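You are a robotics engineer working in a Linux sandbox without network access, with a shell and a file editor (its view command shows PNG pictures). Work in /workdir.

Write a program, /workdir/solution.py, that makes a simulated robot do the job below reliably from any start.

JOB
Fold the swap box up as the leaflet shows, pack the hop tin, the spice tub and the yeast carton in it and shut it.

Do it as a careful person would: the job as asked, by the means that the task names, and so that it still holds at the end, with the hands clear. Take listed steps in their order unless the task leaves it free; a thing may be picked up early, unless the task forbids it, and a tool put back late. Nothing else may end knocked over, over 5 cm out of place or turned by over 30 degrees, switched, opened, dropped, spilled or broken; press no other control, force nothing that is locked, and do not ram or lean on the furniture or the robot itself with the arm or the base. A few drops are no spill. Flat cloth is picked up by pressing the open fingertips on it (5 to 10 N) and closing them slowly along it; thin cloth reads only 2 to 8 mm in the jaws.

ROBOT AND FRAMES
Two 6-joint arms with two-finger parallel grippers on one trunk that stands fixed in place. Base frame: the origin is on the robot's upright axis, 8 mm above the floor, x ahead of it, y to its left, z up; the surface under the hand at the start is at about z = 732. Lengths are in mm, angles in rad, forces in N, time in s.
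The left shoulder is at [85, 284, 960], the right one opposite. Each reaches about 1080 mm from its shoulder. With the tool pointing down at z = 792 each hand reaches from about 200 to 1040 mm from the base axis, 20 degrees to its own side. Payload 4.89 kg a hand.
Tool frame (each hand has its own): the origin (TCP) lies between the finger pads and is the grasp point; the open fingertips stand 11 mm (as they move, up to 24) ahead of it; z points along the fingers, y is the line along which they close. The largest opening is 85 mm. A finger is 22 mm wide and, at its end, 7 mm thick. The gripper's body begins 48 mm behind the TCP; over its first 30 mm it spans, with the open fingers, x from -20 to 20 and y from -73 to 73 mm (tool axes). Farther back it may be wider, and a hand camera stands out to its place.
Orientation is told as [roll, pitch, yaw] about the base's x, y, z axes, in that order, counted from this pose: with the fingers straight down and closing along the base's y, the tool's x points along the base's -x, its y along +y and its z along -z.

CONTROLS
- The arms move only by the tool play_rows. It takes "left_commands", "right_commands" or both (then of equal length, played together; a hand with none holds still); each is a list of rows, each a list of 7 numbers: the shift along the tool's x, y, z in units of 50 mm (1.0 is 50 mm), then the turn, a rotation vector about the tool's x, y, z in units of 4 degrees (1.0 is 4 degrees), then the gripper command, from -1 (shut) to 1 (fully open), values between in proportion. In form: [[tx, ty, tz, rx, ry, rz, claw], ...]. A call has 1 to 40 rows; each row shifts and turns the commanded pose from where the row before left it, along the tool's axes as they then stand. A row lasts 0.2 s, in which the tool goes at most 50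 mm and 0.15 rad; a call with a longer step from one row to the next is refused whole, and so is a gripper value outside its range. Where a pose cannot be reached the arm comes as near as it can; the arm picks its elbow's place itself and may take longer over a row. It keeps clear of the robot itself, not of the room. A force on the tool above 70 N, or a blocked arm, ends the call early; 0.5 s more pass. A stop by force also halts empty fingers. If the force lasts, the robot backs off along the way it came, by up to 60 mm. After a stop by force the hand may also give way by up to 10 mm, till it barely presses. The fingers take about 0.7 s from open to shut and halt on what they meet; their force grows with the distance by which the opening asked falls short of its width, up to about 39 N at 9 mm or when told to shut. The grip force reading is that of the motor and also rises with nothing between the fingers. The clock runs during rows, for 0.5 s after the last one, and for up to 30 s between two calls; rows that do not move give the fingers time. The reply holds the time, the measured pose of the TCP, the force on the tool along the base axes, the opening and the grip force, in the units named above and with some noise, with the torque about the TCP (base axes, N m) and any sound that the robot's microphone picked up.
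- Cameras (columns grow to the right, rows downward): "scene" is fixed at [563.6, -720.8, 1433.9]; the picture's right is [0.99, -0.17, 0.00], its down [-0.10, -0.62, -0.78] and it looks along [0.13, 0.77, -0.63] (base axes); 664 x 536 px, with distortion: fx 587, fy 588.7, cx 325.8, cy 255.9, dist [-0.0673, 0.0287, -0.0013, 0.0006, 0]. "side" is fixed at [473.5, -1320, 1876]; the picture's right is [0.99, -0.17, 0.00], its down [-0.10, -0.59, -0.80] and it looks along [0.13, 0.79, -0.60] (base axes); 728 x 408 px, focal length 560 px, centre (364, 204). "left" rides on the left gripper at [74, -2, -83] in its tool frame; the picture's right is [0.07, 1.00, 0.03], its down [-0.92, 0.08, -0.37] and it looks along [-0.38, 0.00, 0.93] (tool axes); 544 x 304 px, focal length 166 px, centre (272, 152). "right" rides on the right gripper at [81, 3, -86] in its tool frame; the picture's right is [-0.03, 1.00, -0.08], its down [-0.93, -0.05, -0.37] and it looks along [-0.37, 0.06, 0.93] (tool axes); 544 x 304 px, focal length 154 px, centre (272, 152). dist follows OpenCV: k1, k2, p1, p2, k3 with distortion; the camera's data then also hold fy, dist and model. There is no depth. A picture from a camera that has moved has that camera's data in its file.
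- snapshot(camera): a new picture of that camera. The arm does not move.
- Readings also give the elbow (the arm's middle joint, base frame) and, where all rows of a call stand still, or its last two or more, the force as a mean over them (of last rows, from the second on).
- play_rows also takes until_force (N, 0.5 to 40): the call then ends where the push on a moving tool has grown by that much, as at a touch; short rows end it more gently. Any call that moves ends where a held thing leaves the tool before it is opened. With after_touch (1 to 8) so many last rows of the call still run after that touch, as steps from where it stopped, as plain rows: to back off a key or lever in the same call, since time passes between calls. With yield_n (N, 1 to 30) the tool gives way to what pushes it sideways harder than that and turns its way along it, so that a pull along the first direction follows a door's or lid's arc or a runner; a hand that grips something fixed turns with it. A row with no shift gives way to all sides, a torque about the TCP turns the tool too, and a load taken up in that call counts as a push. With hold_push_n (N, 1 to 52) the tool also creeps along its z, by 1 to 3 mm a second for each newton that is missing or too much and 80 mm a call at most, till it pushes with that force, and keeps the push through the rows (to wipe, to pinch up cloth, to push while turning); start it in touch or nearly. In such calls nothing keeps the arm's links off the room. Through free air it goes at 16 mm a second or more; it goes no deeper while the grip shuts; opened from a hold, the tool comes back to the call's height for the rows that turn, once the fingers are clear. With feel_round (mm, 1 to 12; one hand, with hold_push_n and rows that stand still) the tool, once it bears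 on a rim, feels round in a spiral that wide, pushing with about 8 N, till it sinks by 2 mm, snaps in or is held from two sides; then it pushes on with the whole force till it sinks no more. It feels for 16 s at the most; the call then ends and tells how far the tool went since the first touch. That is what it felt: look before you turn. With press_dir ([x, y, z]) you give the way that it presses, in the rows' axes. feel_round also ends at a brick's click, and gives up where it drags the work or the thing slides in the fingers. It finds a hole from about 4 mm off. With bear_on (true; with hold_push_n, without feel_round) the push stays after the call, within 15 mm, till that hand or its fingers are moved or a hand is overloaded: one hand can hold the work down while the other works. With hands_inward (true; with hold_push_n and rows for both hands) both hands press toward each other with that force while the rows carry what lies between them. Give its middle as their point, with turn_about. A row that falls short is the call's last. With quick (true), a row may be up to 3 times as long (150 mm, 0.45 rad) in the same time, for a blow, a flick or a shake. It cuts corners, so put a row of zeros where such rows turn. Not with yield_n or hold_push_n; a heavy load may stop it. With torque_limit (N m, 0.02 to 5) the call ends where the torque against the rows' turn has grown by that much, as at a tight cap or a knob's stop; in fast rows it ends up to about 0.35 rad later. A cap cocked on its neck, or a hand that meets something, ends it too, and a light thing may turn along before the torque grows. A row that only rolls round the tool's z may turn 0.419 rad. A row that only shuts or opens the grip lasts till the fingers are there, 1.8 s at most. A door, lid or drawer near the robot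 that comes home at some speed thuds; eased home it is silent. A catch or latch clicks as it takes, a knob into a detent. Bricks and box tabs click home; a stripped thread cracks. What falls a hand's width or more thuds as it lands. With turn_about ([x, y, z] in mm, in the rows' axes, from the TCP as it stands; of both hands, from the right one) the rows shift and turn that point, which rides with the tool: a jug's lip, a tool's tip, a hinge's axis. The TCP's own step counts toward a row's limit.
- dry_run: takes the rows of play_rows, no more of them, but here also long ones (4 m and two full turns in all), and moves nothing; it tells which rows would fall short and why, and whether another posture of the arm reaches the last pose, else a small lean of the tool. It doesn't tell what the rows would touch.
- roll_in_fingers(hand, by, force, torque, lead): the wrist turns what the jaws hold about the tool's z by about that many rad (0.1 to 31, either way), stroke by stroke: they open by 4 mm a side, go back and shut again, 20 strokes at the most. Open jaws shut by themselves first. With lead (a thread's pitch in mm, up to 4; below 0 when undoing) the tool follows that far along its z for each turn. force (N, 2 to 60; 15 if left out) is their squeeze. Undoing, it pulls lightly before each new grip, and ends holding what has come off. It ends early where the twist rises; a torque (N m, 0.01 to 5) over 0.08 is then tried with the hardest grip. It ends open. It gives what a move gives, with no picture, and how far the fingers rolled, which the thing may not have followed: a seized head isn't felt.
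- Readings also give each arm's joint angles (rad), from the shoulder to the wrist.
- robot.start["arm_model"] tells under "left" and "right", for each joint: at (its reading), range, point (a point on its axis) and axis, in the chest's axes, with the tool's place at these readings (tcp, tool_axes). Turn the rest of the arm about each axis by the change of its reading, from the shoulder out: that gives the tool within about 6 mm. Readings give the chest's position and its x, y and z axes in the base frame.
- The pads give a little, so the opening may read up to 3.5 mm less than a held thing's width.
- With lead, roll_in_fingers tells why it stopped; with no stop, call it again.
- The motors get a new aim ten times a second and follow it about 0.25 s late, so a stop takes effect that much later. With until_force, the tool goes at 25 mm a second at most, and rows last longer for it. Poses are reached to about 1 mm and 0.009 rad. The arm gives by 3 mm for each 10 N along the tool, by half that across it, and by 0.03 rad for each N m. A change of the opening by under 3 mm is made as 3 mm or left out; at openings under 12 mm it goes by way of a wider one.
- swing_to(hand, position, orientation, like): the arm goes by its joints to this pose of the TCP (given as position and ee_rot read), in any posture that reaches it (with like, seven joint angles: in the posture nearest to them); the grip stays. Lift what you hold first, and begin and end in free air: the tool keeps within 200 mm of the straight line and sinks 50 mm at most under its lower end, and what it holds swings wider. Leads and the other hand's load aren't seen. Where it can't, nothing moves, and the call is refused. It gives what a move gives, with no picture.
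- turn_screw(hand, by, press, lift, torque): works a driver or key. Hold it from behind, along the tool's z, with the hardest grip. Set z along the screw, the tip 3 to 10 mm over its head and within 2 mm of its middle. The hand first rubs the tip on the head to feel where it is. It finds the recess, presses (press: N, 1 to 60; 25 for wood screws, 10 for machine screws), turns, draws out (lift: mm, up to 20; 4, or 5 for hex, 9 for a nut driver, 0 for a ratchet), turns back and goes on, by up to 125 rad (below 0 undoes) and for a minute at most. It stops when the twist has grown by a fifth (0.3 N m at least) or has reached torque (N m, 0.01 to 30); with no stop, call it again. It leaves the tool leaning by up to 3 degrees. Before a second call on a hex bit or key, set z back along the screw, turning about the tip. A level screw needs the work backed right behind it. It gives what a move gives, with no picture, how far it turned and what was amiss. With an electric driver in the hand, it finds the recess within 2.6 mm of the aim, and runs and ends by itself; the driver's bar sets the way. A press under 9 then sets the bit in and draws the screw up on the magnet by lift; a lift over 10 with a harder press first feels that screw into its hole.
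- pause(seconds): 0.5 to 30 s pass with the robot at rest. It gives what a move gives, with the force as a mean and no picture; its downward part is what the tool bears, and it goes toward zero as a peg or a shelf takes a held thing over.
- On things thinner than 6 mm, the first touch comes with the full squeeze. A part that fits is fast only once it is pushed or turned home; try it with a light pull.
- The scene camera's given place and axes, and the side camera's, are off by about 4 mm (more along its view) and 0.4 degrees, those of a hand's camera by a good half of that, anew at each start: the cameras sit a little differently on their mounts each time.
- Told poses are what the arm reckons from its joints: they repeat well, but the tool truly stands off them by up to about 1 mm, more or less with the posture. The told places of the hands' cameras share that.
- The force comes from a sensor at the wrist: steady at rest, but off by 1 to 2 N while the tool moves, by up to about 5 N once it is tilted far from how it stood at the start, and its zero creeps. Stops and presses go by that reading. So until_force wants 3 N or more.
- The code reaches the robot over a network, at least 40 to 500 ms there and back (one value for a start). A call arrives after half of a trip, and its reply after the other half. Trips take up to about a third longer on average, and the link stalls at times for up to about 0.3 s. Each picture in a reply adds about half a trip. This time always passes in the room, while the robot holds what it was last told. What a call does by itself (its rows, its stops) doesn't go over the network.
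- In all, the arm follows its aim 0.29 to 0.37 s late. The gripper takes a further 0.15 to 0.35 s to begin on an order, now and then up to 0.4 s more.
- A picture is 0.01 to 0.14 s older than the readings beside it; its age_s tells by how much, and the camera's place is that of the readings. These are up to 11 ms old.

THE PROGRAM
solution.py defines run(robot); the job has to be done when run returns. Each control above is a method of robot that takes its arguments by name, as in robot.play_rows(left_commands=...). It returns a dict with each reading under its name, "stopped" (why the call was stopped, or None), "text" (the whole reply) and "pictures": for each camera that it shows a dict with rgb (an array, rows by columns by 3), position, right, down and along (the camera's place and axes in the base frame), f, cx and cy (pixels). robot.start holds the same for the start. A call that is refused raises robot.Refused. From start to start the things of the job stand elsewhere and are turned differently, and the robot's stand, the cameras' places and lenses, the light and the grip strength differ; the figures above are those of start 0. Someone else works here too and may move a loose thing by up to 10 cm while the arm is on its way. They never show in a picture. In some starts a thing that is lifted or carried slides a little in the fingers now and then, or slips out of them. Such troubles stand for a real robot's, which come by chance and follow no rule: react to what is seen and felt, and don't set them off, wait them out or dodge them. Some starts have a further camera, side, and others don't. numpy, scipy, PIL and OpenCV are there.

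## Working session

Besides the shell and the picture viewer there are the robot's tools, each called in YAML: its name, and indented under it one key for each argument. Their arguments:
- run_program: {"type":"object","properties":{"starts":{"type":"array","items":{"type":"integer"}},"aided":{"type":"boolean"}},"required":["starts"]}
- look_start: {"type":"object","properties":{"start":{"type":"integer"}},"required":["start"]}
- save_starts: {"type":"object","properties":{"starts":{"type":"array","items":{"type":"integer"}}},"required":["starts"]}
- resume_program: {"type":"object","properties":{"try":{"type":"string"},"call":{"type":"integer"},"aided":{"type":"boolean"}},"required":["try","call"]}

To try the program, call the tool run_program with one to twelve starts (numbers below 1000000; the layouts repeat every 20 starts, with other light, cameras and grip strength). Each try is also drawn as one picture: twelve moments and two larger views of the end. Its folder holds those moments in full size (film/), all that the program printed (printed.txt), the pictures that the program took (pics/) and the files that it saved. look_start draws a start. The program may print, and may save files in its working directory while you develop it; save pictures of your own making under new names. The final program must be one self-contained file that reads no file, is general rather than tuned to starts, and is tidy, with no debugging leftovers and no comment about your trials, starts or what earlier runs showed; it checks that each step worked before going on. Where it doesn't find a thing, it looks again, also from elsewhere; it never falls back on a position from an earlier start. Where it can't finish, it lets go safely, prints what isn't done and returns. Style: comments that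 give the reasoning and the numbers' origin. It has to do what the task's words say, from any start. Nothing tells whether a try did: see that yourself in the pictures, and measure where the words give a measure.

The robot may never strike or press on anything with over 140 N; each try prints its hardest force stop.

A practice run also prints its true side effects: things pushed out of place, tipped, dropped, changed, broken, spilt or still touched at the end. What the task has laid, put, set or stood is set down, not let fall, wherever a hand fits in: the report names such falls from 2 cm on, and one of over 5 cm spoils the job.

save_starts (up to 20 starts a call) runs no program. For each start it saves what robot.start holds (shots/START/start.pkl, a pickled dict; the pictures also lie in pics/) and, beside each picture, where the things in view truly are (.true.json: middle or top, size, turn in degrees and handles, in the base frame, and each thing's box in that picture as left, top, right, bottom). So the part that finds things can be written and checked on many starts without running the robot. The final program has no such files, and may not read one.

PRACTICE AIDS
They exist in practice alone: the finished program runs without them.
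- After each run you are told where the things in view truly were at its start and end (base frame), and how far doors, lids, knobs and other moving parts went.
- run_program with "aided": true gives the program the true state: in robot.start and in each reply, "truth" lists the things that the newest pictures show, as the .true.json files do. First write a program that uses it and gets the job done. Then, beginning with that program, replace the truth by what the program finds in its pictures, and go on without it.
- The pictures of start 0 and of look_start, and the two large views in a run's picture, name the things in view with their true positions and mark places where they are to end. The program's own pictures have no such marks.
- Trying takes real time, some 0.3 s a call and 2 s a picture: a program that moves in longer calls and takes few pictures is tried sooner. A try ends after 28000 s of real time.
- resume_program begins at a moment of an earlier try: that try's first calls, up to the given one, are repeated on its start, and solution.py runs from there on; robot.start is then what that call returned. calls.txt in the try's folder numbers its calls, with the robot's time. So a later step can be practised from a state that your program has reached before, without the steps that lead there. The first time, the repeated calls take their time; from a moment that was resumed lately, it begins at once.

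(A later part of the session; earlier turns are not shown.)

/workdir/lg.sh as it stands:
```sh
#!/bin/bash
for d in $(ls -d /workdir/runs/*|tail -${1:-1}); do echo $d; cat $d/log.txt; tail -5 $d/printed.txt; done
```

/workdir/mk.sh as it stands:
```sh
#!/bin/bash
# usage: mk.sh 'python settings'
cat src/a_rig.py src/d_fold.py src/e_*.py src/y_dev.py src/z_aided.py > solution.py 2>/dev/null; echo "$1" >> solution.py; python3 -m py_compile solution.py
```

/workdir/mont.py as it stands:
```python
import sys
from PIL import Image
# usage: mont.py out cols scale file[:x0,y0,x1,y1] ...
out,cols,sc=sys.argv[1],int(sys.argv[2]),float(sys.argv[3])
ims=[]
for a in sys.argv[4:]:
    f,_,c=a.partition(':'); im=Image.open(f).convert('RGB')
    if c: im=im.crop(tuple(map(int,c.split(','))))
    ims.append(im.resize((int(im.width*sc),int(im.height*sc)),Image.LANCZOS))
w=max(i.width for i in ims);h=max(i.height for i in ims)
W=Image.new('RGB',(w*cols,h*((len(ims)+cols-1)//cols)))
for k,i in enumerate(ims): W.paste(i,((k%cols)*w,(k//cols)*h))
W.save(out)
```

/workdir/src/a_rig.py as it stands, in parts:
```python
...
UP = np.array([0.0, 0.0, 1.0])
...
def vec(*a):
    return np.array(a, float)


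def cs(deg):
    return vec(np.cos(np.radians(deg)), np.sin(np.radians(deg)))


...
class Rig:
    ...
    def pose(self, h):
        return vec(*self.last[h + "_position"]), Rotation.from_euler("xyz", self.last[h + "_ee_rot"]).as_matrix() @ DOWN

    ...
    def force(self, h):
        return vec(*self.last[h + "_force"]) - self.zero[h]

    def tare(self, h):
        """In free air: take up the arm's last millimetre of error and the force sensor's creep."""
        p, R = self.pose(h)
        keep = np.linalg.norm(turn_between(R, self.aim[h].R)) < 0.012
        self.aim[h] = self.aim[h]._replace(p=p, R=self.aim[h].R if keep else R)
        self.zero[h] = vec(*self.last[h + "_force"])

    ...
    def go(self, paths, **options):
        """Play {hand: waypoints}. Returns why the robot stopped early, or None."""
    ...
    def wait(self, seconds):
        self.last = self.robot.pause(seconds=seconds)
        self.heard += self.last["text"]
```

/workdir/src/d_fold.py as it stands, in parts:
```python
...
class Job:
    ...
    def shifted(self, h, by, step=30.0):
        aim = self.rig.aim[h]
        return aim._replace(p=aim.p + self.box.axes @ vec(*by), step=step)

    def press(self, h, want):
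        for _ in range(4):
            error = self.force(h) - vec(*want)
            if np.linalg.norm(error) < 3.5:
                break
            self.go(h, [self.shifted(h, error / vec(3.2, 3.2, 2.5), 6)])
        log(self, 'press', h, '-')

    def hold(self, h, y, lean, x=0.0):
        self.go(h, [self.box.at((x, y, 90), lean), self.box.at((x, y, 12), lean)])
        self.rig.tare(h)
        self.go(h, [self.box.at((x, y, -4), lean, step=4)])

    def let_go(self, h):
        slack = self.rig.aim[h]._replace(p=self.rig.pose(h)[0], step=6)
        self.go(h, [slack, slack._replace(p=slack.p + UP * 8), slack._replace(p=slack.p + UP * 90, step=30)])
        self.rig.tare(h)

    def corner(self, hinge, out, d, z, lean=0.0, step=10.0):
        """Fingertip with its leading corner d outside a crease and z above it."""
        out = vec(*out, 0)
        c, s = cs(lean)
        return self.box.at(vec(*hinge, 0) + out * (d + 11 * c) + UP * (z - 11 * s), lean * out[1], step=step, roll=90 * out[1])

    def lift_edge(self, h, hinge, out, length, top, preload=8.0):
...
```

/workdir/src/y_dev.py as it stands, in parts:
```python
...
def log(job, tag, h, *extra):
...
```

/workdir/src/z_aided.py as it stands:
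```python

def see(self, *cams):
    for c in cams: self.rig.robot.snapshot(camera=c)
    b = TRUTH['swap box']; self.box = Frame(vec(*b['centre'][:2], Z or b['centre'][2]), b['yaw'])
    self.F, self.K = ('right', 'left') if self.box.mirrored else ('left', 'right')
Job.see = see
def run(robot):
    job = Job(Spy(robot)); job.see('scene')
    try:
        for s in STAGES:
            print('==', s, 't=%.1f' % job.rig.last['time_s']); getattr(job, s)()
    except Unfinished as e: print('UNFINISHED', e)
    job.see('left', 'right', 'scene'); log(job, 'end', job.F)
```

resume_program:
  try: "034_start23"
  call: 135
  aided: true

```text
start 23: the program ran to its end; ended at 405 s after 52 calls; force stops 0; side effects: hb swap box front is still touched; hb swap box roll is still touched; hb swap box lid is still touched; picture: runs/035_start23/film.png
truly, at the start (base frame, mm): swap box middle [568.0, 27.0, 751.0], turned -160.0 degrees; hop tin middle [487.0, 363.0, 760.0], turned 44.0 degrees; swap box inside top [568.0, 25.0, 753.0], turned -160.0 degrees; spice tub middle [503.0, -379.0, 760.0], turned 165.0 degrees; yeast carton middle [632.0, 408.0, 760.0], turned -14.0 degrees; swap box right back ear middle [499.0, -113.0, 751.0], turned to 0.0 degrees (shut 90.0, open 0.0); swap box right lid wing middle [546.0, -210.0, 751.0], turned to 0.0 degrees (shut 90.0, open 0.0); swap box back wall middle [605.0, -75.0, 751.0], turned to -0.0 degrees (shut 90.0, open 0.0); swap box lid middle [641.0, -171.0, 751.0], turned to 0.0 degrees (shut 90.0, open 0.0); swap box right side middle [462.0, -12.0, 751.0], turned to -0.0 degrees (shut 90.0, open 0.0); swap box inner wall middle [510.0, 184.0, 751.0], turned to -0.0 degrees (shut 90.0, open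 0.0); swap box wall top middle [520.0, 157.0, 751.0], turned to -0.0 degrees (shut 90.0, open 0.0); swap box lid flap middle [675.0, -263.0, 751.0], turned to 0.0 degrees (shut 90.0, open 0.0); swap box left back ear middle [711.0, -35.0, 751.0], turned to 0.0 degrees (shut 90.0, open 0.0); swap box left lid wing middle [738.0, -139.0, 751.0], turned to 0.0 degrees (shut 90.0, open 0.0); marmalade jar middle [679.0, 524.0, 804.0], turned -156.0 degrees
truly, at the end (base frame, mm): swap box middle [573.0, 4.0, 751.0], turned -160.0 degrees; hop tin middle [487.0, 363.0, 760.0], turned 44.0 degrees; swap box inside top [574.0, 2.0, 753.0], turned -160.0 degrees; spice tub middle [503.0, -379.0, 760.0], turned 165.0 degrees; yeast carton middle [632.0, 408.0, 760.0], turned -14.0 degrees; swap box wall top middle [546.0, 77.0, 804.0], turned to 93.6 degrees (shut 90.0, open 0.0); swap box front wall middle [545.0, 80.0, 778.0], turned to 90.5 degrees (shut 90.0, open 0.0); swap box lid flap middle [551.0, 65.0, 862.0], turned to 84.0 degrees (shut 90.0, open 0.0); swap box lid middle [578.0, -10.0, 842.0], turned to 59.9 degrees (shut 90.0, open 0.0); swap box right lid wing middle [497.0, -26.0, 826.0], turned to 91.6 degrees (shut 90.0, open 0.0); swap box left lid wing middle [650.0, 31.0, 826.0], turned to 91.2 degrees (shut 90.0, open 0.0); swap box left side middle [654.0, 34.0, 778.0], turned to 89.7 degrees (shut 90.0, open 0.0); swap box right side middle [492.0, -26.0, 778.0], turned to 89.8 degrees (shut 90.0, open 0.0); swap box back wall middle [601.0, -72.0, 778.0], turned to 90.4 degrees (shut 90.0, open 0.0); swap box right back ear middle [546.0, -89.0, 778.0], turned to 90.0 degrees (shut 90.0, open 0.0); swap box left back ear middle [654.0, -50.0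, 778.0], turned to 90.0 degrees (shut 90.0, open 0.0)
truly, parts that move: swap box right back ear turns from 90 (shut) to 0 (open) degrees: 0 at the start, 0 to 90 on the way, 90 at the end; swap box right lid wing turns from 90 (shut) to 0 (open) degrees: 0 at the start, 0 to 155.4 on the way, 91.6 at the end; swap box back wall turns from 90 (shut) to 0 (open) degrees: -0 at the start, -0.1 to 90.5 on the way, 90.4 at the end; swap box lid turns from 90 (shut) to 0 (open) degrees: 0 at the start, 0 to 65.2 on the way, 59.9 at the end; swap box right side turns from 90 (shut) to 0 (open) degrees: -0 at the start, -0 to 90.1 on the way, 89.8 at the end; swap box inner wall turns from 90 (shut) to 0 (open) degrees: -0 at the start, -0 to 104.4 on the way, 85.5 at the end; swap box wall top turns from 90 (shut) to 0 (open) degrees: -0 at the start, -0 to 94 on the way, 93.6 at the end; swap box lid flap turns from 90 (shut) to 0 (open) degrees: 0 at the start, 0 to 172 on the way, 84 at the end
```

```bash
cd /workdir && ./lg.sh; ls runs/035*/pics/*.png
```

```text
/workdir/runs/035_start23
== back_up t=325.9
337s press [-0.5  0.2  0.9] F [ 0.8 -0.1 34.5] fw=90 iw=86 lbe=84 llw=91 ls=90 lf=102 rbe=85 rfe=90 rlw=92 rs=90 wt=94 -
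345s grip [  0.1 287.4  21.8] F [-1.2 -0.5  0.4] w2.8/26 lfe=90 lf=90
346s lift [  0.5 283.1  57. ] F [ 0.8 -2.6 -1.5] w2.8/27 l=4 lf=83
348s lift [  0.7 264.7 107.2] F [ 0.2 -3.5 -3.2] w2.8/27 l=9 lf=73
352s lift [  0.5 191.9 187.7] F [ 1.6 -2.5 -6.8] w2.8/27 bw=48 lbe=87 lf=57 rbe=87
355s down [ -0.1 269.6  98.4] F [-0.2 -4.7 -2.6] w2.8/27 lbe=84 l=1 lf=76 rbe=85
357s free [  0.3 263.2 146.7] F [ 0.1 -0.3 -0.9] w50.4/0 bw=14 lf=82
362s behind [ -0.1 303.7  25.4] F [-0.1  1.2  0.3]
365s push20 [  0.1 248.3  47.5] F [-0.2  1.5 -0.8]
366s push35 [ -0.  228.4  87.4] F [-0.6  1.4 -0.7] l=4
368s push50 [  0.4 199.3 120.3] F [ 0.3  1.2 -0.8] lbe=86 l=8 rbe=87
370s push70 [ -0.1 151.5 153.2] F [ 0.7  1.6 -0.3] bw=63 lbe=88 l=10
372s push90 [ -0.3  94.9 167.9] F [0.7 0.8 0. ] bw=83
379s rest [  0.4 236.3  74.2] F [-0.5  1.3 -0.3] bw=36 lbe=85 l=0
== shut t=381.5
387s press [ -0.7 -74.7  55.5] F [ 1.3 -1.1 35.4] -
391s up [ -0.2  94.6 168. ] F [ 0.5  0.7 -0.1] bw=85 l=6
392s lid10 [ -0.1  74.5 166.3] F [1.1 0.6 0.1] bw=90 l=9
394s lid20 [ -0.   54.9 161.7] F [0.4 2.  0.1] l=18
395s lid30 [ -0.2  36.  153.1] F [1.5 1.1 0.9] l=29
396s lid40 [ -0.   19.2 141.8] F [0.3 1.4 0.7] l=38
398s lid50 [ -0.3   4.7 127.8] F [0.6 0.8 0.3] lbe=90 l=48 rbe=90
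400s lid60 [  0.2  -7.4 111.7] F [1.  0.6 0.7] l=59
401s lid68 [ -0.7 -13.4 101.6] F [0.4 3.6 7.9] l=65
402s lid74 [ -0.5 -13.9 101.2] F [ 8.8 15.8 29.9]
405s up [  0.1 -19.2 116.9] F [-0.2  0.2  0.2] l=60 lf=84
405s end [ -0.8 -75.   55.3] F [ 1.2 -0.9 34.1]
runs/035_start23/pics/177_scene.png
runs/035_start23/pics/187_right.png
runs/035_start23/pics/203_left.png
runs/035_start23/pics/204_right.png
runs/035_start23/pics/205_scene.png
runs/035_start23/pics/208_left.png
runs/035_start23/pics/218_left.png
runs/035_start23/pics/219_scene.png
runs/035_start23/pics/224_left.png
runs/035_start23/pics/225_scene.png
runs/035_start23/pics/226_left.png
runs/035_start23/pics/227_scene.png
runs/035_start23/pics/229_left.png
runs/035_start23/pics/230_right.png
runs/035_start23/pics/231_scene.png
```

```bash
cd /workdir; tail -5 runs/035*/calls.txt; cat > src/e_5.py <<'E'

def tuck(self):
    F, K = self.F, self.K
    at = self.box.at
    self.see(F)
    def lid(a, r=117):
        c, s = cs(90 + a)
        return self.corner((0, 81.5), (0, 1), r * c + 1.5 * s, 53 + r * s - 1.5 * c, 15 * np.clip((80 - a) / 30, 0, 1), 5)
    self.go(F, [at((0, -85, 66), -45, step=5), at((0, -88, 85), -45)]); self.rig.tare(F)
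    self.go(K, [lid(62)]); log(self, 'lid', K)
    self.go(F, [at((0, -67, 82), -45, step=5)]); log(self, 'tuck', F)
    self.rig.go({F: [at((0, -70, 74), -45, step=5), at((0, -73, 65), -45, step=5)], K: [lid(66), lid(70)]}); log(self, 'tuck', F); log(self, 'lid', K)
    self.go(F, [at((0, -100, 75), -45, step=10)]); log(self, 'off', F)
    for a in (76, 82, 86, 88, 90, 91, 92, 94):
        self.go(K, [lid(a)]); log(self, 'lid%d' % a, K)
        if self.force(K)[2] > 20: break
    self.see(F, 'scene')
    self.go(K, [self.shifted(K, (0, 0, 60), 6)]); log(self, 'up', K)
    self.rig.wait(5); log(self, 'later', K)
Job.tuck = tuck
E
./mk.sh "Z=750.8; STAGES='tuck'.split()"
```

```text
183 402.8 s snapshot
184 404.6 s play_rows
185 404.7 s snapshot
186 404.9 s snapshot
187 405.1 s snapshot
```

resume_program:
  try: "035_start23"
  call: 184
  aided: true

```text
start 23: the program ran to its end; ended at 431 s after 22 calls; force stops 0; side effects: hb swap box lid is still touched; picture: runs/036_start23/film.png
truly, at the start (base frame, mm): swap box middle [568.0, 27.0, 751.0], turned -160.0 degrees; hop tin middle [487.0, 363.0, 760.0], turned 44.0 degrees; swap box inside top [568.0, 25.0, 753.0], turned -160.0 degrees; spice tub middle [503.0, -379.0, 760.0], turned 165.0 degrees; yeast carton middle [632.0, 408.0, 760.0], turned -14.0 degrees; swap box right back ear middle [499.0, -113.0, 751.0], turned to 0.0 degrees (shut 90.0, open 0.0); swap box right lid wing middle [546.0, -210.0, 751.0], turned to 0.0 degrees (shut 90.0, open 0.0); swap box back wall middle [605.0, -75.0, 751.0], turned to -0.0 degrees (shut 90.0, open 0.0); swap box lid middle [641.0, -171.0, 751.0], turned to 0.0 degrees (shut 90.0, open 0.0); swap box right side middle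 [462.0, -12.0, 751.0], turned to -0.0 degrees (shut 90.0, open 0.0); swap box inner wall middle [510.0, 184.0, 751.0], turned to -0.0 degrees (shut 90.0, open 0.0); swap box wall top middle [520.0, 157.0, 751.0], turned to -0.0 degrees (shut 90.0, open 0.0); swap box lid flap middle [675.0, -263.0, 751.0], turned to 0.0 degrees (shut 90.0, open 0.0); swap box left back ear middle [711.0, -35.0, 751.0], turned to 0.0 degrees (shut 90.0, open 0.0); swap box left lid wing middle [738.0, -139.0, 751.0], turned to 0.0 degrees (shut 90.0, open 0.0); marmalade jar middle [679.0, 524.0, 804.0], turned -156.0 degrees
truly, at the end (base frame, mm): swap box middle [563.0, 32.0, 751.0], turned -160.0 degrees; hop tin middle [487.0, 363.0, 760.0], turned 44.0 degrees; swap box inside top [564.0, 30.0, 753.0], turned -160.0 degrees; spice tub middle [503.0, -379.0, 760.0], turned 165.0 degrees; yeast carton middle [632.0, 408.0, 760.0], turned -14.0 degrees; swap box lid flap middle [545.0, 82.0, 858.0], turned to 101.7 degrees (shut 90.0, open 0.0); swap box wall top middle [536.0, 106.0, 804.0], turned to 93.7 degrees (shut 90.0, open 0.0); swap box lid middle [570.0, 13.0, 841.0], turned to 66.6 degrees (shut 90.0, open 0.0); swap box front wall middle [535.0, 109.0, 778.0], turned to 89.5 degrees (shut 90.0, open 0.0); swap box inner wall middle [538.0, 102.0, 778.0], turned to 85.6 degrees (shut 90.0, open 0.0); swap box right lid wing middle [489.0, -3.0, 825.0], turned to 91.6 degrees (shut 90.0, open 0.0); swap box left lid wing middle [642.0, 53.0, 825.0], turned to 91.1 degrees (shut 90.0, open 0.0); swap box back wall middle [592.0, -47.0, 778.0], turned to 84.2 degrees (shut 90.0, open 0.0); swap box right side middle [482.0, 2.0, 778.0], turned to 89.8 degrees (shut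 90.0, open 0.0); swap box left side middle [644.0, 61.0, 778.0], turned to 89.7 degrees (shut 90.0, open 0.0); swap box right back ear middle [536.0, -62.0, 778.0], turned to 89.3 degrees (shut 90.0, open 0.0)
truly, parts that move: swap box right back ear turns from 90 (shut) to 0 (open) degrees: 0 at the start, 0 to 90 on the way, 89.3 at the end; swap box right lid wing turns from 90 (shut) to 0 (open) degrees: 0 at the start, 0 to 91.7 on the way, 91.6 at the end; swap box back wall turns from 90 (shut) to 0 (open) degrees: -0 at the start, -0 to 90.5 on the way, 84.2 at the end; swap box lid turns from 90 (shut) to 0 (open) degrees: 0 at the start, -0.8 to 92.7 on the way, 66.6 at the end; swap box right side turns from 90 (shut) to 0 (open) degrees: -0 at the start, -0 to 90 on the way, 89.8 at the end; swap box inner wall turns from 90 (shut) to 0 (open) degrees: -0 at the start, -0 to 85.6 on the way, 85.6 at the end; swap box wall top turns from 90 (shut) to 0 (open) degrees: -0 at the start, -0 to 93.7 on the way, 93.7 at the end; swap box lid flap turns from 90 (shut) to 0 (open) degrees: 0 at the start, 0 to 134 on the way, 101.7 at the end
```

```bash
cd /workdir && ./lg.sh; ls runs/036*/pics/*.png
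```

```text
/workdir/runs/036_start23
== tuck t=404.6
409s lid [ -0.5 -10.  108.2] F [ 0.5 -0.1  1.2] bw=89 fw=90 lbe=90 llw=91 ls=90 l=55 lf=84 rbe=90 rlw=92 rs=90 wt=94 BOX [  0.8 -26.9   0.2] 0.0 t0
410s tuck [ -0.1 -68.8  79.3] F [-2.5 -5.2 -7.6] bw=90 l=48 lf=103 BOX [  0.2 -28.8   0.2] 0.0 t0
412s tuck [ -0.1 -73.   64.4] F [-0.1 -0.8  0.3] l=62 lf=134 BOX [  0.2 -28.8   0.2] 0.0 t0
412s lid [ -0.6 -17.4  96. ] F [ 0.  -0.5  3.7] BOX [  0.2 -28.8   0.2] 0.0 t0
413s off [   0.  -100.6   74.7] F [-0.4  0.   1. ] lf=102 BOX [  0.2 -28.8   0.2] 0.0 t0
415s lid76 [  0.1 -20.9  82.9] F [ 0.  -0.2  1.8] l=70 BOX [  0.8 -30.1   0.2] 0.0 t0
416s lid82 [ -1.  -22.3  73.3] F [1.9 2.  6.5] l=77 lf=106 BOX [ -0.2 -29.7   0.2] 0.0 t0
417s lid86 [ -0.4 -24.2  63. ] F [0.6 0.6 1.3] l=84 lf=103 BOX [ -0.2 -29.7   0.2] 0.0 t0
418s lid88 [ -0.5 -24.2  59.3] F [ 0.3 -1.   1.6] l=86 BOX [ -0.2 -29.7   0.2] 0.0 t0
419s lid90 [ -0.1 -24.2  55.3] F [ 0.5 -1.3  1.4] l=89 BOX [ -0.2 -29.7   0.2] 0.0 t0
420s lid91 [ -0.4 -24.3  52.9] F [ 0.2 -0.8  1.4] l=91 BOX [ -0.2 -29.7   0.2] 0.0 t0
421s lid92 [ -0.5 -24.4  51.2] F [ 0.8 -0.8  1.6] l=93 BOX [ -0.2 -29.7   0.2] 0.0 t0
422s lid94 [ -0.5 -24.4  50.9] F [ 3.  -0.7  8.7] BOX [ -0.2 -29.7   0.2] 0.0 t0
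425s up [  0.1   5.8 106.5] F [ 0.5 -0.4  0.5] bw=84 iw=86 l=66
430s later [  0.2   5.8 106.1] F [ 0.7 -0.7  0.4]
430s end [  0.2 -70.7  74.8] F [-0.9 -0.2  0.8]
runs/036_start23/pics/232_scene.png
runs/036_start23/pics/233_left.png
runs/036_start23/pics/247_left.png
runs/036_start23/pics/248_scene.png
runs/036_start23/pics/251_left.png
runs/036_start23/pics/252_right.png
runs/036_start23/pics/253_scene.png
```

```bash
cd /workdir; cat > src/e_5.py <<'E'

def resync(self):
    self.rig.go({h: [self.shifted(h, (0, 0, 22), 8)] for h in [getattr(self, k) for k in RESYNC]})
    for k in RESYNC: self.rig.tare(getattr(self, k))
    self.see('left', 'right')
Job.resync = resync
def tuck(self):
    F, K = self.F, self.K
    at = self.box.at
    def lid(a, r=117):
        c, s = cs(90 + a)
        return self.corner((0, 81.5), (0, 1), r * c + 1.5 * s, 53 + r * s - 1.5 * c, 15 * np.clip((80 - a) / 30, 0, 1), 5)
    self.go(F, [at((0, -92, 68), -45)])
    self.go(K, [lid(64)]); log(self, 'lid', K)
    self.go(F, [at((0, -75, 64), -45, step=4)]); log(self, 'tuck', F)
    self.go(K, [lid(70)]); log(self, 'lid', K)
    self.go(F, [at((0, -100, 75), -45, step=10)]); log(self, 'off', F)
    for a in (76, 82, 86, 88, 90, 91, 92, 94, 96, 99):
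        self.go(K, [lid(a)]); log(self, 'lid%d' % a, K)
        if self.force(K)[2] > 20: break
    self.see(F, 'scene')
    self.go(K, [self.shifted(K, (0, 0, 60), 6)]); log(self, 'up', K)
    self.rig.wait(5); log(self, 'later', K)
Job.tuck = tuck
E
./mk.sh "Z=750.8; RESYNC='F'; STAGES='resync tuck'.split()"
```

```text
(no output)
```

resume_program:
  try: "035_start23"
  call: 184
  aided: true

```text
start 23: the program ran to its end; ended at 434 s after 26 calls; force stops 0; side effects: hb swap box lid is still touched; picture: runs/037_start23/film.png
truly, at the start (base frame, mm): swap box middle [568.0, 27.0, 751.0], turned -160.0 degrees; hop tin middle [487.0, 363.0, 760.0], turned 44.0 degrees; swap box inside top [568.0, 25.0, 753.0], turned -160.0 degrees; spice tub middle [503.0, -379.0, 760.0], turned 165.0 degrees; yeast carton middle [632.0, 408.0, 760.0], turned -14.0 degrees; swap box right back ear middle [499.0, -113.0, 751.0], turned to 0.0 degrees (shut 90.0, open 0.0); swap box right lid wing middle [546.0, -210.0, 751.0], turned to 0.0 degrees (shut 90.0, open 0.0); swap box back wall middle [605.0, -75.0, 751.0], turned to -0.0 degrees (shut 90.0, open 0.0); swap box lid middle [641.0, -171.0, 751.0], turned to 0.0 degrees (shut 90.0, open 0.0); swap box right side middle [462.0, -12.0, 751.0], turned to -0.0 degrees (shut 90.0, open 0.0); swap box inner wall middle [510.0, 184.0, 751.0], turned to -0.0 degrees (shut 90.0, open 0.0); swap box wall top middle [520.0, 157.0, 751.0], turned to -0.0 degrees (shut 90.0, open 0.0); swap box lid flap middle [675.0, -263.0, 751.0], turned to 0.0 degrees (shut 90.0, open 0.0); swap box left back ear middle [711.0, -35.0, 751.0], turned to 0.0 degrees (shut 90.0, open 0.0); swap box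 left lid wing middle [738.0, -139.0, 751.0], turned to 0.0 degrees (shut 90.0, open 0.0); marmalade jar middle [679.0, 524.0, 804.0], turned -156.0 degrees
truly, at the end (base frame, mm): swap box middle [577.0, -8.0, 751.0], turned -160.0 degrees; hop tin middle [487.0, 363.0, 760.0], turned 44.0 degrees; swap box inside top [577.0, -10.0, 753.0], turned -160.0 degrees; spice tub middle [503.0, -379.0, 760.0], turned 165.0 degrees; yeast carton middle [632.0, 408.0, 760.0], turned -14.0 degrees; swap box lid flap middle [549.0, 68.0, 857.0], turned to 0.4 degrees (shut 90.0, open 0.0); swap box wall top middle [550.0, 65.0, 804.0], turned to 93.6 degrees (shut 90.0, open 0.0); swap box lid middle [581.0, -20.0, 827.0], turned to 76.4 degrees (shut 90.0, open 0.0); swap box front wall middle [549.0, 68.0, 778.0], turned to 89.5 degrees (shut 90.0, open 0.0); swap box left lid wing middle [655.0, 17.0, 809.0], turned to 90.6 degrees (shut 90.0, open 0.0); swap box right lid wing middle [501.0, -39.0, 809.0], turned to 91.0 degrees (shut 90.0, open 0.0); swap box left side middle [658.0, 21.0, 778.0], turned to 89.8 degrees (shut 90.0, open 0.0); swap box right side middle [496.0, -38.0, 778.0], turned to 89.8 degrees (shut 90.0, open 0.0); swap box back wall middle [605.0, -87.0, 778.0], turned to 86.0 degrees (shut 90.0, open 0.0); swap box left back ear middle [658.0, -63.0, 778.0], turned to 89.4 degrees (shut 90.0, open 0.0); swap box right back ear middle [550.0, -102.0, 778.0], turned to 89.4 degrees (shut 90.0, open 0.0)
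truly, parts that move: swap box right back ear turns from 90 (shut) to 0 (open) degrees: 0 at the start, 0 to 90 on the way, 89.4 at the end; swap box right lid wing turns from 90 (shut) to 0 (open) degrees: 0 at the start, 0 to 91.6 on the way, 91 at the end; swap box back wall turns from 90 (shut) to 0 (open) degrees: -0 at the start, -0 to 90.5 on the way, 86 at the end; swap box lid turns from 90 (shut) to 0 (open) degrees: 0 at the start, 0 to 95.3 on the way, 76.4 at the end; swap box right side turns from 90 (shut) to 0 (open) degrees: -0 at the start, -0 to 89.8 on the way, 89.8 at the end; swap box inner wall turns from 90 (shut) to 0 (open) degrees: -0 at the start, -0 to 85.6 on the way, 85.6 at the end; swap box wall top turns from 90 (shut) to 0 (open) degrees: -0 at the start, -0 to 93.6 on the way, 93.6 at the end; swap box lid flap turns from 90 (shut) to 0 (open) degrees: 0 at the start, -66.7 to 92.5 on the way, 0.4 at the end
```

```bash
cd /workdir && ./lg.sh; ls runs/037*/pics/*.png
```

```text
/workdir/runs/037_start23
== resync t=404.6
== tuck t=406.1
410s lid [ -0.1 -12.4 104.7] F [ 0.8 -0.7  1.3] bw=90 fw=90 iw=86 llw=91 ls=90 l=63 lf=84 rbe=90 rlw=92 rs=90 wt=94
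412s tuck [  0.7 -75.4  64. ] F [ 1.1 -1.1 -1.1] lf=92 BOX [ 0.3 -2.2  0.2] 0.0 t0
413s lid [ -0.8 -14.9 102.6] F [ 4.3  8.6 20.4] BOX [-0.1 -3.2  0.2] 0.0 t0
414s off [   0.4 -101.9   74.1] F [ 0.9 -4.3 -4.6] bw=88 l=69 lf=48 BOX [-0.1 -3.2  0.2] 0.0 t0
416s lid76 [ -0.3 -20.3  83.3] F [0.9 1.  1.6] bw=86 l=80 lf=3 BOX [0.8 5.  0.2] 0.0 t0
417s lid82 [ -0.8 -22.9  72. ] F [1.8 0.6 2.1] l=85 lf=-20 BOX [-0.2  5.4  0.2] 0.0 t0
418s lid86 [ -1.1 -24.1  63.7] F [ 0.4 -1.1  1.9] l=88 lf=-34 BOX [-0.2  5.4  0.2] 0.0 t0
419s lid88 [ -0.6 -24.5  59.7] F [ 0.4 -1.3  2.3] bw=88 lf=-40 BOX [0.2 6.3 0.2] 0.0 t0
420s lid90 [ -0.7 -24.7  55.4] F [ 0.9 -1.2  2.9] l=92 BOX [0.2 6.3 0.2] 0.0 t0
421s lid91 [ -0.9 -24.5  54. ] F [ 1.3 -0.9  3. ] BOX [0.2 6.3 0.2] 0.0 t0
422s lid92 [ -0.8 -24.4  52.7] F [ 1.5 -0.6  6.3] lf=-42 BOX [0.2 6.3 0.2] 0.0 t0
423s lid94 [ -1.  -24.6  50.9] F [ 2.7 -0.2 10.8] l=94 lf=-55 BOX [0.2 6.3 0.2] 0.0 t0
424s lid96 [ -0.9 -24.5  48.6] F [ 3.2 -2.7 14.7] lf=-67 BOX [0.2 6.3 0.2] 0.0 t0
425s lid99 [ -0.8 -24.5  48.4] F [ 3.8 -2.7 26.6] BOX [0.2 6.3 0.2] 0.0 t0
428s up [ -1.  -29.5  97. ] F [ 0.1 -0.4  0.5] bw=86 l=76 lf=0 BOX [0.2 6.3 0.2] 0.0 t0
433s later [ -1.  -29.5  96.9] F [ 0.1 -0.5  0.7] BOX [0.2 6.3 0.2] 0.0 t0
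433s end [   0.4 -112.9   75.4] F [0.1 0.4 0. ] lbe=89
runs/037_start23/pics/233_scene.png
runs/037_start23/pics/235_left.png
runs/037_start23/pics/236_right.png
runs/037_start23/pics/252_left.png
runs/037_start23/pics/253_scene.png
runs/037_start23/pics/256_left.png
runs/037_start23/pics/257_right.png
runs/037_start23/pics/258_scene.png
```

```bash
cd /workdir && python3 - <<'E'
s=open('src/e_5.py').read()
s=s.replace("at((0, -92, 68), -45)","at((0, -105, 68), -45)").replace("lid(64)","lid(72)").replace("at((0, -75, 64), -45, step=4)","at((0, -74, 66), -45, step=4)").replace("self.go(K, [lid(70)])","self.go(K, [lid(77)])").replace("(76, 82, 86","(82, 86")
open('src/e_5.py','w').write(s)
E
./mk.sh "Z=750.8; RESYNC='F'; STAGES='resync tuck'.split()"
```

```text
(no output)
```

resume_program:
  try: "035_start23"
  call: 184
  aided: true

```text
start 23: the program ran to its end; ended at 434 s after 25 calls; force stops 0; side effects: hb swap box lid is still touched; picture: runs/038_start23/film.png
truly, at the start (base frame, mm): swap box middle [568.0, 27.0, 751.0], turned -160.0 degrees; hop tin middle [487.0, 363.0, 760.0], turned 44.0 degrees; swap box inside top [568.0, 25.0, 753.0], turned -160.0 degrees; spice tub middle [503.0, -379.0, 760.0], turned 165.0 degrees; yeast carton middle [632.0, 408.0, 760.0], turned -14.0 degrees; swap box right back ear middle [499.0, -113.0, 751.0], turned to 0.0 degrees (shut 90.0, open 0.0); swap box right lid wing middle [546.0, -210.0, 751.0], turned to 0.0 degrees (shut 90.0, open 0.0); swap box back wall middle [605.0, -75.0, 751.0], turned to -0.0 degrees (shut 90.0, open 0.0); swap box lid middle [641.0, -171.0, 751.0], turned to 0.0 degrees (shut 90.0, open 0.0); swap box right side middle [462.0, -12.0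, 751.0], turned to -0.0 degrees (shut 90.0, open 0.0); swap box inner wall middle [510.0, 184.0, 751.0], turned to -0.0 degrees (shut 90.0, open 0.0); swap box wall top middle [520.0, 157.0, 751.0], turned to -0.0 degrees (shut 90.0, open 0.0); swap box lid flap middle [675.0, -263.0, 751.0], turned to 0.0 degrees (shut 90.0, open 0.0); swap box left back ear middle [711.0, -35.0, 751.0], turned to 0.0 degrees (shut 90.0, open 0.0); swap box left lid wing middle [738.0, -139.0, 751.0], turned to 0.0 degrees (shut 90.0, open 0.0); marmalade jar middle [679.0, 524.0, 804.0], turned -156.0 degrees
truly, at the end (base frame, mm): swap box middle [573.0, 5.0, 751.0], turned -160.0 degrees; hop tin middle [487.0, 363.0, 760.0], turned 44.0 degrees; swap box inside top [573.0, 4.0, 753.0], turned -160.0 degrees; spice tub middle [503.0, -379.0, 760.0], turned 165.0 degrees; yeast carton middle [632.0, 408.0, 760.0], turned -14.0 degrees; swap box wall top middle [546.0, 79.0, 804.0], turned to 93.6 degrees (shut 90.0, open 0.0); swap box lid middle [578.0, -7.0, 830.0], turned to 74.5 degrees (shut 90.0, open 0.0); swap box lid flap middle [552.0, 63.0, 834.0], turned to 101.2 degrees (shut 90.0, open 0.0); swap box front wall middle [545.0, 82.0, 778.0], turned to 89.5 degrees (shut 90.0, open 0.0); swap box inner wall middle [547.0, 75.0, 778.0], turned to 85.6 degrees (shut 90.0, open 0.0); swap box left lid wing middle [651.0, 30.0, 812.0], turned to 91.1 degrees (shut 90.0, open 0.0); swap box right lid wing middle [498.0, -26.0, 812.0], turned to 91.6 degrees (shut 90.0, open 0.0); swap box left side middle [654.0, 35.0, 778.0], turned to 89.7 degrees (shut 90.0, open 0.0); swap box right side middle [492.0, -25.0, 778.0], turned to 89.8 degrees (shut 90.0, open 0.0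); swap box back wall middle [602.0, -73.0, 778.0], turned to 85.7 degrees (shut 90.0, open 0.0); swap box right back ear middle [546.0, -88.0, 778.0], turned to 89.4 degrees (shut 90.0, open 0.0)
truly, parts that move: swap box right back ear turns from 90 (shut) to 0 (open) degrees: 0 at the start, 0 to 90 on the way, 89.4 at the end; swap box right lid wing turns from 90 (shut) to 0 (open) degrees: 0 at the start, 0 to 91.6 on the way, 91.6 at the end; swap box back wall turns from 90 (shut) to 0 (open) degrees: -0 at the start, -0 to 90.5 on the way, 85.7 at the end; swap box lid turns from 90 (shut) to 0 (open) degrees: 0 at the start, 0 to 93.2 on the way, 74.5 at the end; swap box right side turns from 90 (shut) to 0 (open) degrees: -0 at the start, -0 to 89.8 on the way, 89.8 at the end; swap box inner wall turns from 90 (shut) to 0 (open) degrees: -0 at the start, -0 to 85.6 on the way, 85.6 at the end; swap box wall top turns from 90 (shut) to 0 (open) degrees: -0 at the start, -0 to 93.6 on the way, 93.6 at the end; swap box lid flap turns from 90 (shut) to 0 (open) degrees: 0 at the start, 0 to 102.5 on the way, 101.2 at the end
```

```bash
cd /workdir && ./lg.sh; ls runs/038*/pics/*.png
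```

```text
/workdir/runs/038_start23
== resync t=404.6
== tuck t=406.1
410s lid [ -1.1 -18.1  90. ] F [ 1.5 -0.9  0.5] bw=90 fw=90 iw=86 llw=91 ls=90 l=71 lf=84 rbe=90 rlw=92 rs=90 wt=94
413s tuck [  0.4 -73.7  66.6] F [-0.4 -0.1  0.8] lf=100
414s lid [ -0.4 -21.2  81.4] F [0.5 0.7 1.5] l=76
415s off [  0.2 -99.7  76.1] F [0.5 1.5 0.3]
417s lid82 [ -0.5 -22.9  71.8] F [-0.3 -0.1  0.6] l=81
418s lid86 [ -0.3 -24.   63.7] F [-0.  -0.3  1.4] l=85
419s lid88 [ -0.7 -24.   59.7] F [ 0.8 -0.7  1.2] l=87
420s lid90 [ -0.5 -24.9  55.7] F [ 0.7 -0.4  1.4] l=89
420s lid91 [ -0.7 -24.   52.8] F [-0.  -0.6  0.8] l=92
421s lid92 [ -0.6 -24.2  51.5] F [ 1.2 -1.1  0.9]
422s lid94 [ -0.8 -24.3  49.5] F [ 2.3 -0.3  7.2] l=93 lf=101
423s lid96 [ -0.7 -24.8  49.1] F [ 4.5 -2.8 16.3]
424s lid99 [ -0.5 -24.7  49.1] F [ 7.3 -2.7 26.7]
427s up [  0.  -22.   96.9] F [ 0.1 -0.   0.5] bw=86 l=74
433s later [ -0.  -21.9  97. ] F [ 0.4 -0.1  0.6]
433s end [  0.7 -98.6  75.9] F [0.2 1.5 0.3]
runs/038_start23/pics/233_scene.png
runs/038_start23/pics/235_left.png
runs/038_start23/pics/236_right.png
runs/038_start23/pics/251_left.png
runs/038_start23/pics/252_scene.png
runs/038_start23/pics/255_left.png
runs/038_start23/pics/256_right.png
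runs/038_start23/pics/257_scene.png
```

```bash
cd /workdir
grep -n "296.0" runs/034*/calls.txt; rm src/e_5.py; cat > src/e_4.py <<'E'

def resync(self):
    self.rig.go({h: [self.shifted(h, (0, 0, 25), 8)] for h in [getattr(self, k) for k in RESYNC]})
    for k in RESYNC: self.rig.tare(getattr(self, k))
    self.see('left', 'right')
Job.resync = resync
def flap(self):
    F, K = self.F, self.K
    self.hold(F, 222, -38)
    self.go(K, [self.box.at((-100, 340, 90)), self.box.at((0, 345, 90))])
    self.press(F, (0, -9, 50)); self.see(K)
    self.lift_edge(K, (0, 287.7), (0, 1), 45, 40)
    def at(a):
        c, s = cs(a)
        return self.corner((0, 287.7), (0, 1), 45 * c + 1.5 * s, max(45 * s - 13, 0.5), np.clip(a - 70, 0, 10))
    self.go(K, [at(a) for a in np.linspace(0, 88, 14)]); log(self, 'flap', K)
    self.go(K, [self.corner((0, 287.7), (0, 1), 50, 30, 20)]); log(self, 'off', K)
Job.flap = flap
def back_up(self):
    F, K = self.F, self.K
    at = self.box.at
    self.let_go(F)
    self.go(F, [at((0, 150, 110), -20), at((0, 0, 110), -12)])
    self.hold(F, 0, -12); self.press(F, (0, 0, 35)); self.see(K)
    def on_flap(a, beta=72, step=8):
        d, z = 206.2 * cs(a) + 22 * cs(a + beta) + 1.5 * cs(a + beta - 90)
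        return self.corner((0, 81.5), (0, 1), d, z, 45 - a / 3, step)
    self.go(K, [self.corner((0, 287.7), (0, 1), 40, 21, 45), on_flap(0)]); log(self, 'on', K)
    for a in (10, 20, 30, 50, 70, 92):
        self.go(K, [on_flap(a - 10), on_flap(a - 5), on_flap(a)]); log(self, 'lift%d' % a, K)
    self.rig.wait(3)
    self.go(K, [on_flap(a, step=20) for a in (80, 70, 60, 50, 45)] + [self.corner((0, 81.5), (0, 1), 200, 150, 40, 20)]); log(self, 'rest', K)
    self.let_go(F)
Job.back_up = back_up
def shut(self):
    F, K = self.F, self.K
    self.see(F); at = self.box.at
    self.go(F, [at((0, -80, 100), -45), at((0, -78, 66), -45)]); self.rig.tare(F)
    self.go(F, [at((0, -75, 50), -45, step=4)]); self.press(F, (0, 0, 35))
    def push(a, r=170, off=0, step=12):
        c, s = cs(a)
        return self.corner((0, 81.5), (0, 1), r * c + (1.5 + off) * s, r * s - (1.5 + off) * c, np.clip(105 - a, 15, 55), step)
    self.go(K, [push(a) for a in (30, 40, 50, 60, 70, 80, 90)]); log(self, 'up', K)
    def lid(a, step=8):
        c, s = cs(90 + a)
        r = np.interp(a, (20, 40), (117, 55))
        return self.corner((0, 81.5), (0, 1), r * c + 1.5 * s, 53 + r * s - 1.5 * c, np.interp(a, (40, 65), (15, -3)), step)
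    for a in (20, 30, 45):
        self.go(K, [lid(a - 10), lid(a - 5), lid(a)]); log(self, 'lid%d' % a, K)
    slack = self.rig.aim[F]._replace(p=self.rig.pose(F)[0], step=6)
    self.go(F, [slack, slack._replace(p=slack.p + UP * 6), at((0, -125, 70), -45, step=15)]); self.rig.tare(F); log(self, 'F off', K)
    self.go(K, [lid(55), lid(62), lid(68)]); log(self, 'lid68', K)
    self.see(F, 'scene'); at = self.box.at
    def tuck(a, beta, s=28):
        y, z = vec(81.5, 53) + 153.2 * cs(90 + a) + s * cs(90 + a + beta) + 1.5 * cs(a + beta)
        return at((0, y - 4, z - 4), -45, step=5)
    for b in (40, 60, 80, 97):
        self.go(F, [tuck(66, b - 10), tuck(66, b)]); log(self, 'tuck%d' % b, F)
    for a in (72, 77):
        self.rig.go({F: [tuck(a - 3, 97), tuck(a - 1.5, 97), tuck(a, 97)], K: [lid(a - 1), lid(a + .5), lid(a + 2)]}); log(self, 'in%d' % a, F); log(self, 'K', K)
    self.go(F, [at((0, -100, 70), -45, step=8)]); log(self, 'off', F)
    for a in (84, 88, 92, 95):
        self.go(K, [lid(a, 3)]); log(self, 'lid%d' % a, K)
        if self.force(K)[2] > 25: break
    self.go(K, [self.shifted(K, (0, 0, 15), 3), self.shifted(K, (0, 0, 100))]); log(self, 'up', K)
    self.rig.wait(8); log(self, 'later', K)
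Job.shut = shut
E
./mk.sh "Z=750.8; RESYNC='F'; STAGES='resync flap back_up shut'.split()"
```

```text
125:125 296.0 s play_rows
```

resume_program:
  try: "034_start23"
  call: 125
  aided: true

```text
start 23: the program ran to its end; ended at 411 s after 63 calls; force stops 0; side effects: none; picture: runs/039_start23/film.png
truly, at the start (base frame, mm): swap box middle [568.0, 27.0, 751.0], turned -160.0 degrees; hop tin middle [487.0, 363.0, 760.0], turned 44.0 degrees; swap box inside top [568.0, 25.0, 753.0], turned -160.0 degrees; spice tub middle [503.0, -379.0, 760.0], turned 165.0 degrees; yeast carton middle [632.0, 408.0, 760.0], turned -14.0 degrees; swap box right back ear middle [499.0, -113.0, 751.0], turned to 0.0 degrees (shut 90.0, open 0.0); swap box right lid wing middle [546.0, -210.0, 751.0], turned to 0.0 degrees (shut 90.0, open 0.0); swap box back wall middle [605.0, -75.0, 751.0], turned to -0.0 degrees (shut 90.0, open 0.0); swap box lid middle [641.0, -171.0, 751.0], turned to 0.0 degrees (shut 90.0, open 0.0); swap box right side middle [462.0, -12.0, 751.0], turned to -0.0 degrees (shut 90.0, open 0.0); swap box inner wall middle [510.0, 184.0, 751.0], turned to -0.0 degrees (shut 90.0, open 0.0); swap box wall top middle [520.0, 157.0, 751.0], turned to -0.0 degrees (shut 90.0, open 0.0); swap box lid flap middle [675.0, -263.0, 751.0], turned to 0.0 degrees (shut 90.0, open 0.0); swap box left back ear middle [711.0, -35.0, 751.0], turned to 0.0 degrees (shut 90.0, open 0.0); swap box left lid wing middle [738.0, -139.0, 751.0], turned to 0.0 degrees (shut 90.0, open 0.0); marmalade jar middle [679.0, 524.0, 804.0], turned -156.0 degrees
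truly, at the end (base frame, mm): hop tin middle [487.0, 363.0, 760.0], turned 44.0 degrees; spice tub middle [503.0, -379.0, 760.0], turned 165.0 degrees; yeast carton middle [632.0, 408.0, 760.0], turned -14.0 degrees; swap box wall top middle [540.0, 90.0, 804.0], turned to 93.5 degrees (shut 90.0, open 0.0); swap box front wall middle [539.0, 93.0, 778.0], turned to 89.5 degrees (shut 90.0, open 0.0); swap box inner wall middle [541.0, 87.0, 778.0], turned to 85.7 degrees (shut 90.0, open 0.0); swap box lid flap middle [543.0, 82.0, 776.0], turned to 85.1 degrees (shut 90.0, open 0.0); swap box lid middle [570.0, 10.0, 801.0], turned to 94.7 degrees (shut 90.0, open 0.0); swap box back wall middle [597.0, -60.0, 778.0], turned to 87.8 degrees (shut 90.0, open 0.0); swap box left lid wing middle [646.0, 42.0, 780.0], turned to 91.1 degrees (shut 90.0, open 0.0); swap box left side middle [649.0, 48.0, 778.0], turned to 89.7 degrees (shut 90.0, open 0.0); swap box right lid wing middle [494.0, -16.0, 780.0], turned to 91.6 degrees (shut 90.0, open 0.0); swap box right side middle [487.0, -14.0, 778.0], turned to 89.8 degrees (shut 90.0, open 0.0); swap box right back ear middle [543.0, -77.0, 778.0], turned to 89.5 degrees (shut 90.0, open 0.0); leaflet middle [899.0, 91.0, 882.0], turned -91.0 degrees; marmalade jar middle [679.0, 524.0, 804.0], turned -156.0 degrees
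truly, parts that move: swap box right back ear turns from 90 (shut) to 0 (open) degrees: 0 at the start, 0 to 90.1 on the way, 89.5 at the end; swap box right lid wing turns from 90 (shut) to 0 (open) degrees: 0 at the start, 0 to 155.4 on the way, 91.6 at the end; swap box back wall turns from 90 (shut) to 0 (open) degrees: -0 at the start, -0.1 to 90.5 on the way, 87.8 at the end; swap box lid turns from 90 (shut) to 0 (open) degrees: 0 at the start, 0 to 94.7 on the way, 94.7 at the end; swap box right side turns from 90 (shut) to 0 (open) degrees: -0 at the start, -0 to 90.1 on the way, 89.8 at the end; swap box inner wall turns from 90 (shut) to 0 (open) degrees: -0 at the start, -0 to 104.4 on the way, 85.7 at the end; swap box wall top turns from 90 (shut) to 0 (open) degrees: -0 at the start, -0 to 94 on the way, 93.5 at the end; swap box lid flap turns from 90 (shut) to 0 (open) degrees: 0 at the start, 0 to 102.1 on the way, 85.1 at the end
```

```bash
cd /workdir && ./lg.sh; ls runs/039*/pics/*.png
```

```text
/workdir/runs/039_start23
== resync t=296.0
== flap t=297.7
308s press [  0.4 221.2   3.7] F [ 2.2 -8.6 48.7] fw=90 iw=86 lbe=84 llw=91 ls=90 rbe=85 rlw=92 rs=90 wt=94 -
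316s lift [  0.  333.6  26.8] F [ 2.9 14.9  7.4] lf=39
321s flap [ -0.1 302.6  30.6] F [-0.5  4.1  1.1] lf=84
323s off [ -0.8 349.2  26.2] F [-0.7  0.1  0.7] lf=40
== back_up t=322.9
334s press [-0.4 -0.4  1.2] F [ 0.2  0.5 33.4] -
337s on [ -0.3 305.3  13.1] F [-1.   1.7 -0.2] bw=2 l=2
339s lift10 [ -0.1 298.9  49.8] F [-0.5  1.3 -0.8] bw=8 l=7
341s lift20 [ -0.4 286.5  85.2] F [ 0.4  1.3 -0.4] bw=14 l=12
343s lift30 [ -0.4 267.6 118. ] F [-0.1  1.5  0.1] bw=22 l=14 lf=42
346s lift50 [ -0.5 215.1 172.4] F [-1.6  2.1  0.8] bw=41 lbe=86 lf=44 rbe=86
349s lift70 [ -0.3 147.7 205.2] F [-0.6  1.9  1.4] bw=60 lbe=88 l=16 lf=47 rbe=88
352s lift92 [ -0.3  65.9 211.5] F [-0.2  0.4  0.4] bw=82 lbe=89
359s rest [ -0.6 290.9 143. ] F [-0.1  0.3  0.5] bw=35 lbe=85 l=5 lf=40 rbe=86
== shut t=361.6
368s press [  0.2 -75.3  55.5] F [-0.3  0.3 35.3] rfe=90 -
374s up [ -0.9  95.6 167.2] F [-0.3  1.3  0.3] bw=82 l=11
376s lid20 [ -0.4  55.4 161. ] F [-1.2  1.3  0.6] bw=90 l=18
378s lid30 [ -0.4  52.6 125.7] F [-0.4  0.8  2. ] l=28
380s lid45 [-0.2 56.3 91.2] F [0.9 1.4 2.7] lbe=90 l=43 rbe=90
382s F off [-0.8 56.4 91.2] F [0.1 0.9 2.7]
384s lid68 [-0.8 43.5 76. ] F [0.3 0.5 1.8] l=64 BOX [ 0.2 -5.4  0.2] 0.0 t0
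387s tuck40 [ -0.2 -91.6 104.2] F [-2.5 -5.8 -1.1] l=57 lf=54
388s tuck60 [ -0.1 -87.8  95.5] F [-2.  -6.3 -0.6] lf=66
389s tuck80 [  0.  -81.4  88.3] F [-0.7 -6.3 -0.4] lf=79 BOX [-0.3 -0.9  0.2] 1.0 t0
390s tuck97 [ -0.1 -73.7  83.9] F [-2.8 -5.3 -2.3] lf=91 BOX [-0.3 -0.9  0.2] 1.0 t0
392s in72 [  0.5 -76.   67.5] F [ 0.6 -3.9 -3.8] l=61 lf=100 BOX [-0.2 -6.3  0.2] 1.0 t0
392s K [-1.6 43.4 77.6] F [ 0.5  6.6 16.7] BOX [-0.2 -6.3  0.2] 1.0 t0
393s in77 [  0.4 -77.   56.7] F [ 1.7 -4.2  4.4] bw=89 l=76 lf=102 BOX [-0.2 -6.3  0.2] 1.0 t0
393s K [-0.9 41.3 67.7] F [-2.1  1.2  2.7] BOX [-0.2 -6.3  0.2] 1.0 t0
395s off [   0.8 -100.3   69.6] F [0.6 0.7 0.4] lf=96 BOX [-0.2 -6.3  0.2] 1.0 t0
396s lid84 [-0.9 40.3 62.4] F [0.2 1.1 3.7] l=83 lf=94 BOX [-0.2 -6.3  0.2] 1.0 t0
397s lid88 [-1.1 39.4 57.7] F [-0.3  1.2  2. ] l=88 lf=91 BOX [-0.2 -6.3  0.2] 1.0 t0
398s lid92 [-0.9 39.1 53.9] F [-1.2  1.1  2.2] l=93 lf=87 BOX [-0.2 -6.3  0.2] 1.0 t0
399s lid95 [-0.8 38.5 52.7] F [-0.   0.2  5.3] BOX [-0.2 -6.3  0.2] 1.0 t0
402s up [ -0.6  39.5 150.1] F [-0.6 -0.4 -0.1] l=95 lf=85 BOX [-0.2 -6.3  0.2] 1.0 t0
410s later [ -0.6  39.5 150. ] F [-0.5 -0.3 -0.1] BOX [-0.2 -6.3  0.2] 1.0 t0
410s end [ -0.8 -93.9  69.6] F [0.6 0.3 0.3]
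runs/039_start23/pics/165_scene.png
runs/039_start23/pics/167_left.png
runs/039_start23/pics/168_right.png
runs/039_start23/pics/175_right.png
runs/039_start23/pics/190_right.png
runs/039_start23/pics/202_left.png
runs/039_start23/pics/214_left.png
runs/039_start23/pics/215_scene.png
runs/039_start23/pics/230_left.png
runs/039_start23/pics/231_right.png
runs/039_start23/pics/232_scene.png
```

```bash
cd /workdir; mkdir -p keep/v1 && cp src/* keep/v1/; d=runs/039_start23/pics; python3 mont.py pics/m.png 2 1.2 $d/202_left.png $d/214_left.png $d/215_scene.png:60,100,604,404 $d/232_scene.png:60,100,604,404 $d/230_left.png $d/231_right.png
```

```text
(no output)
```

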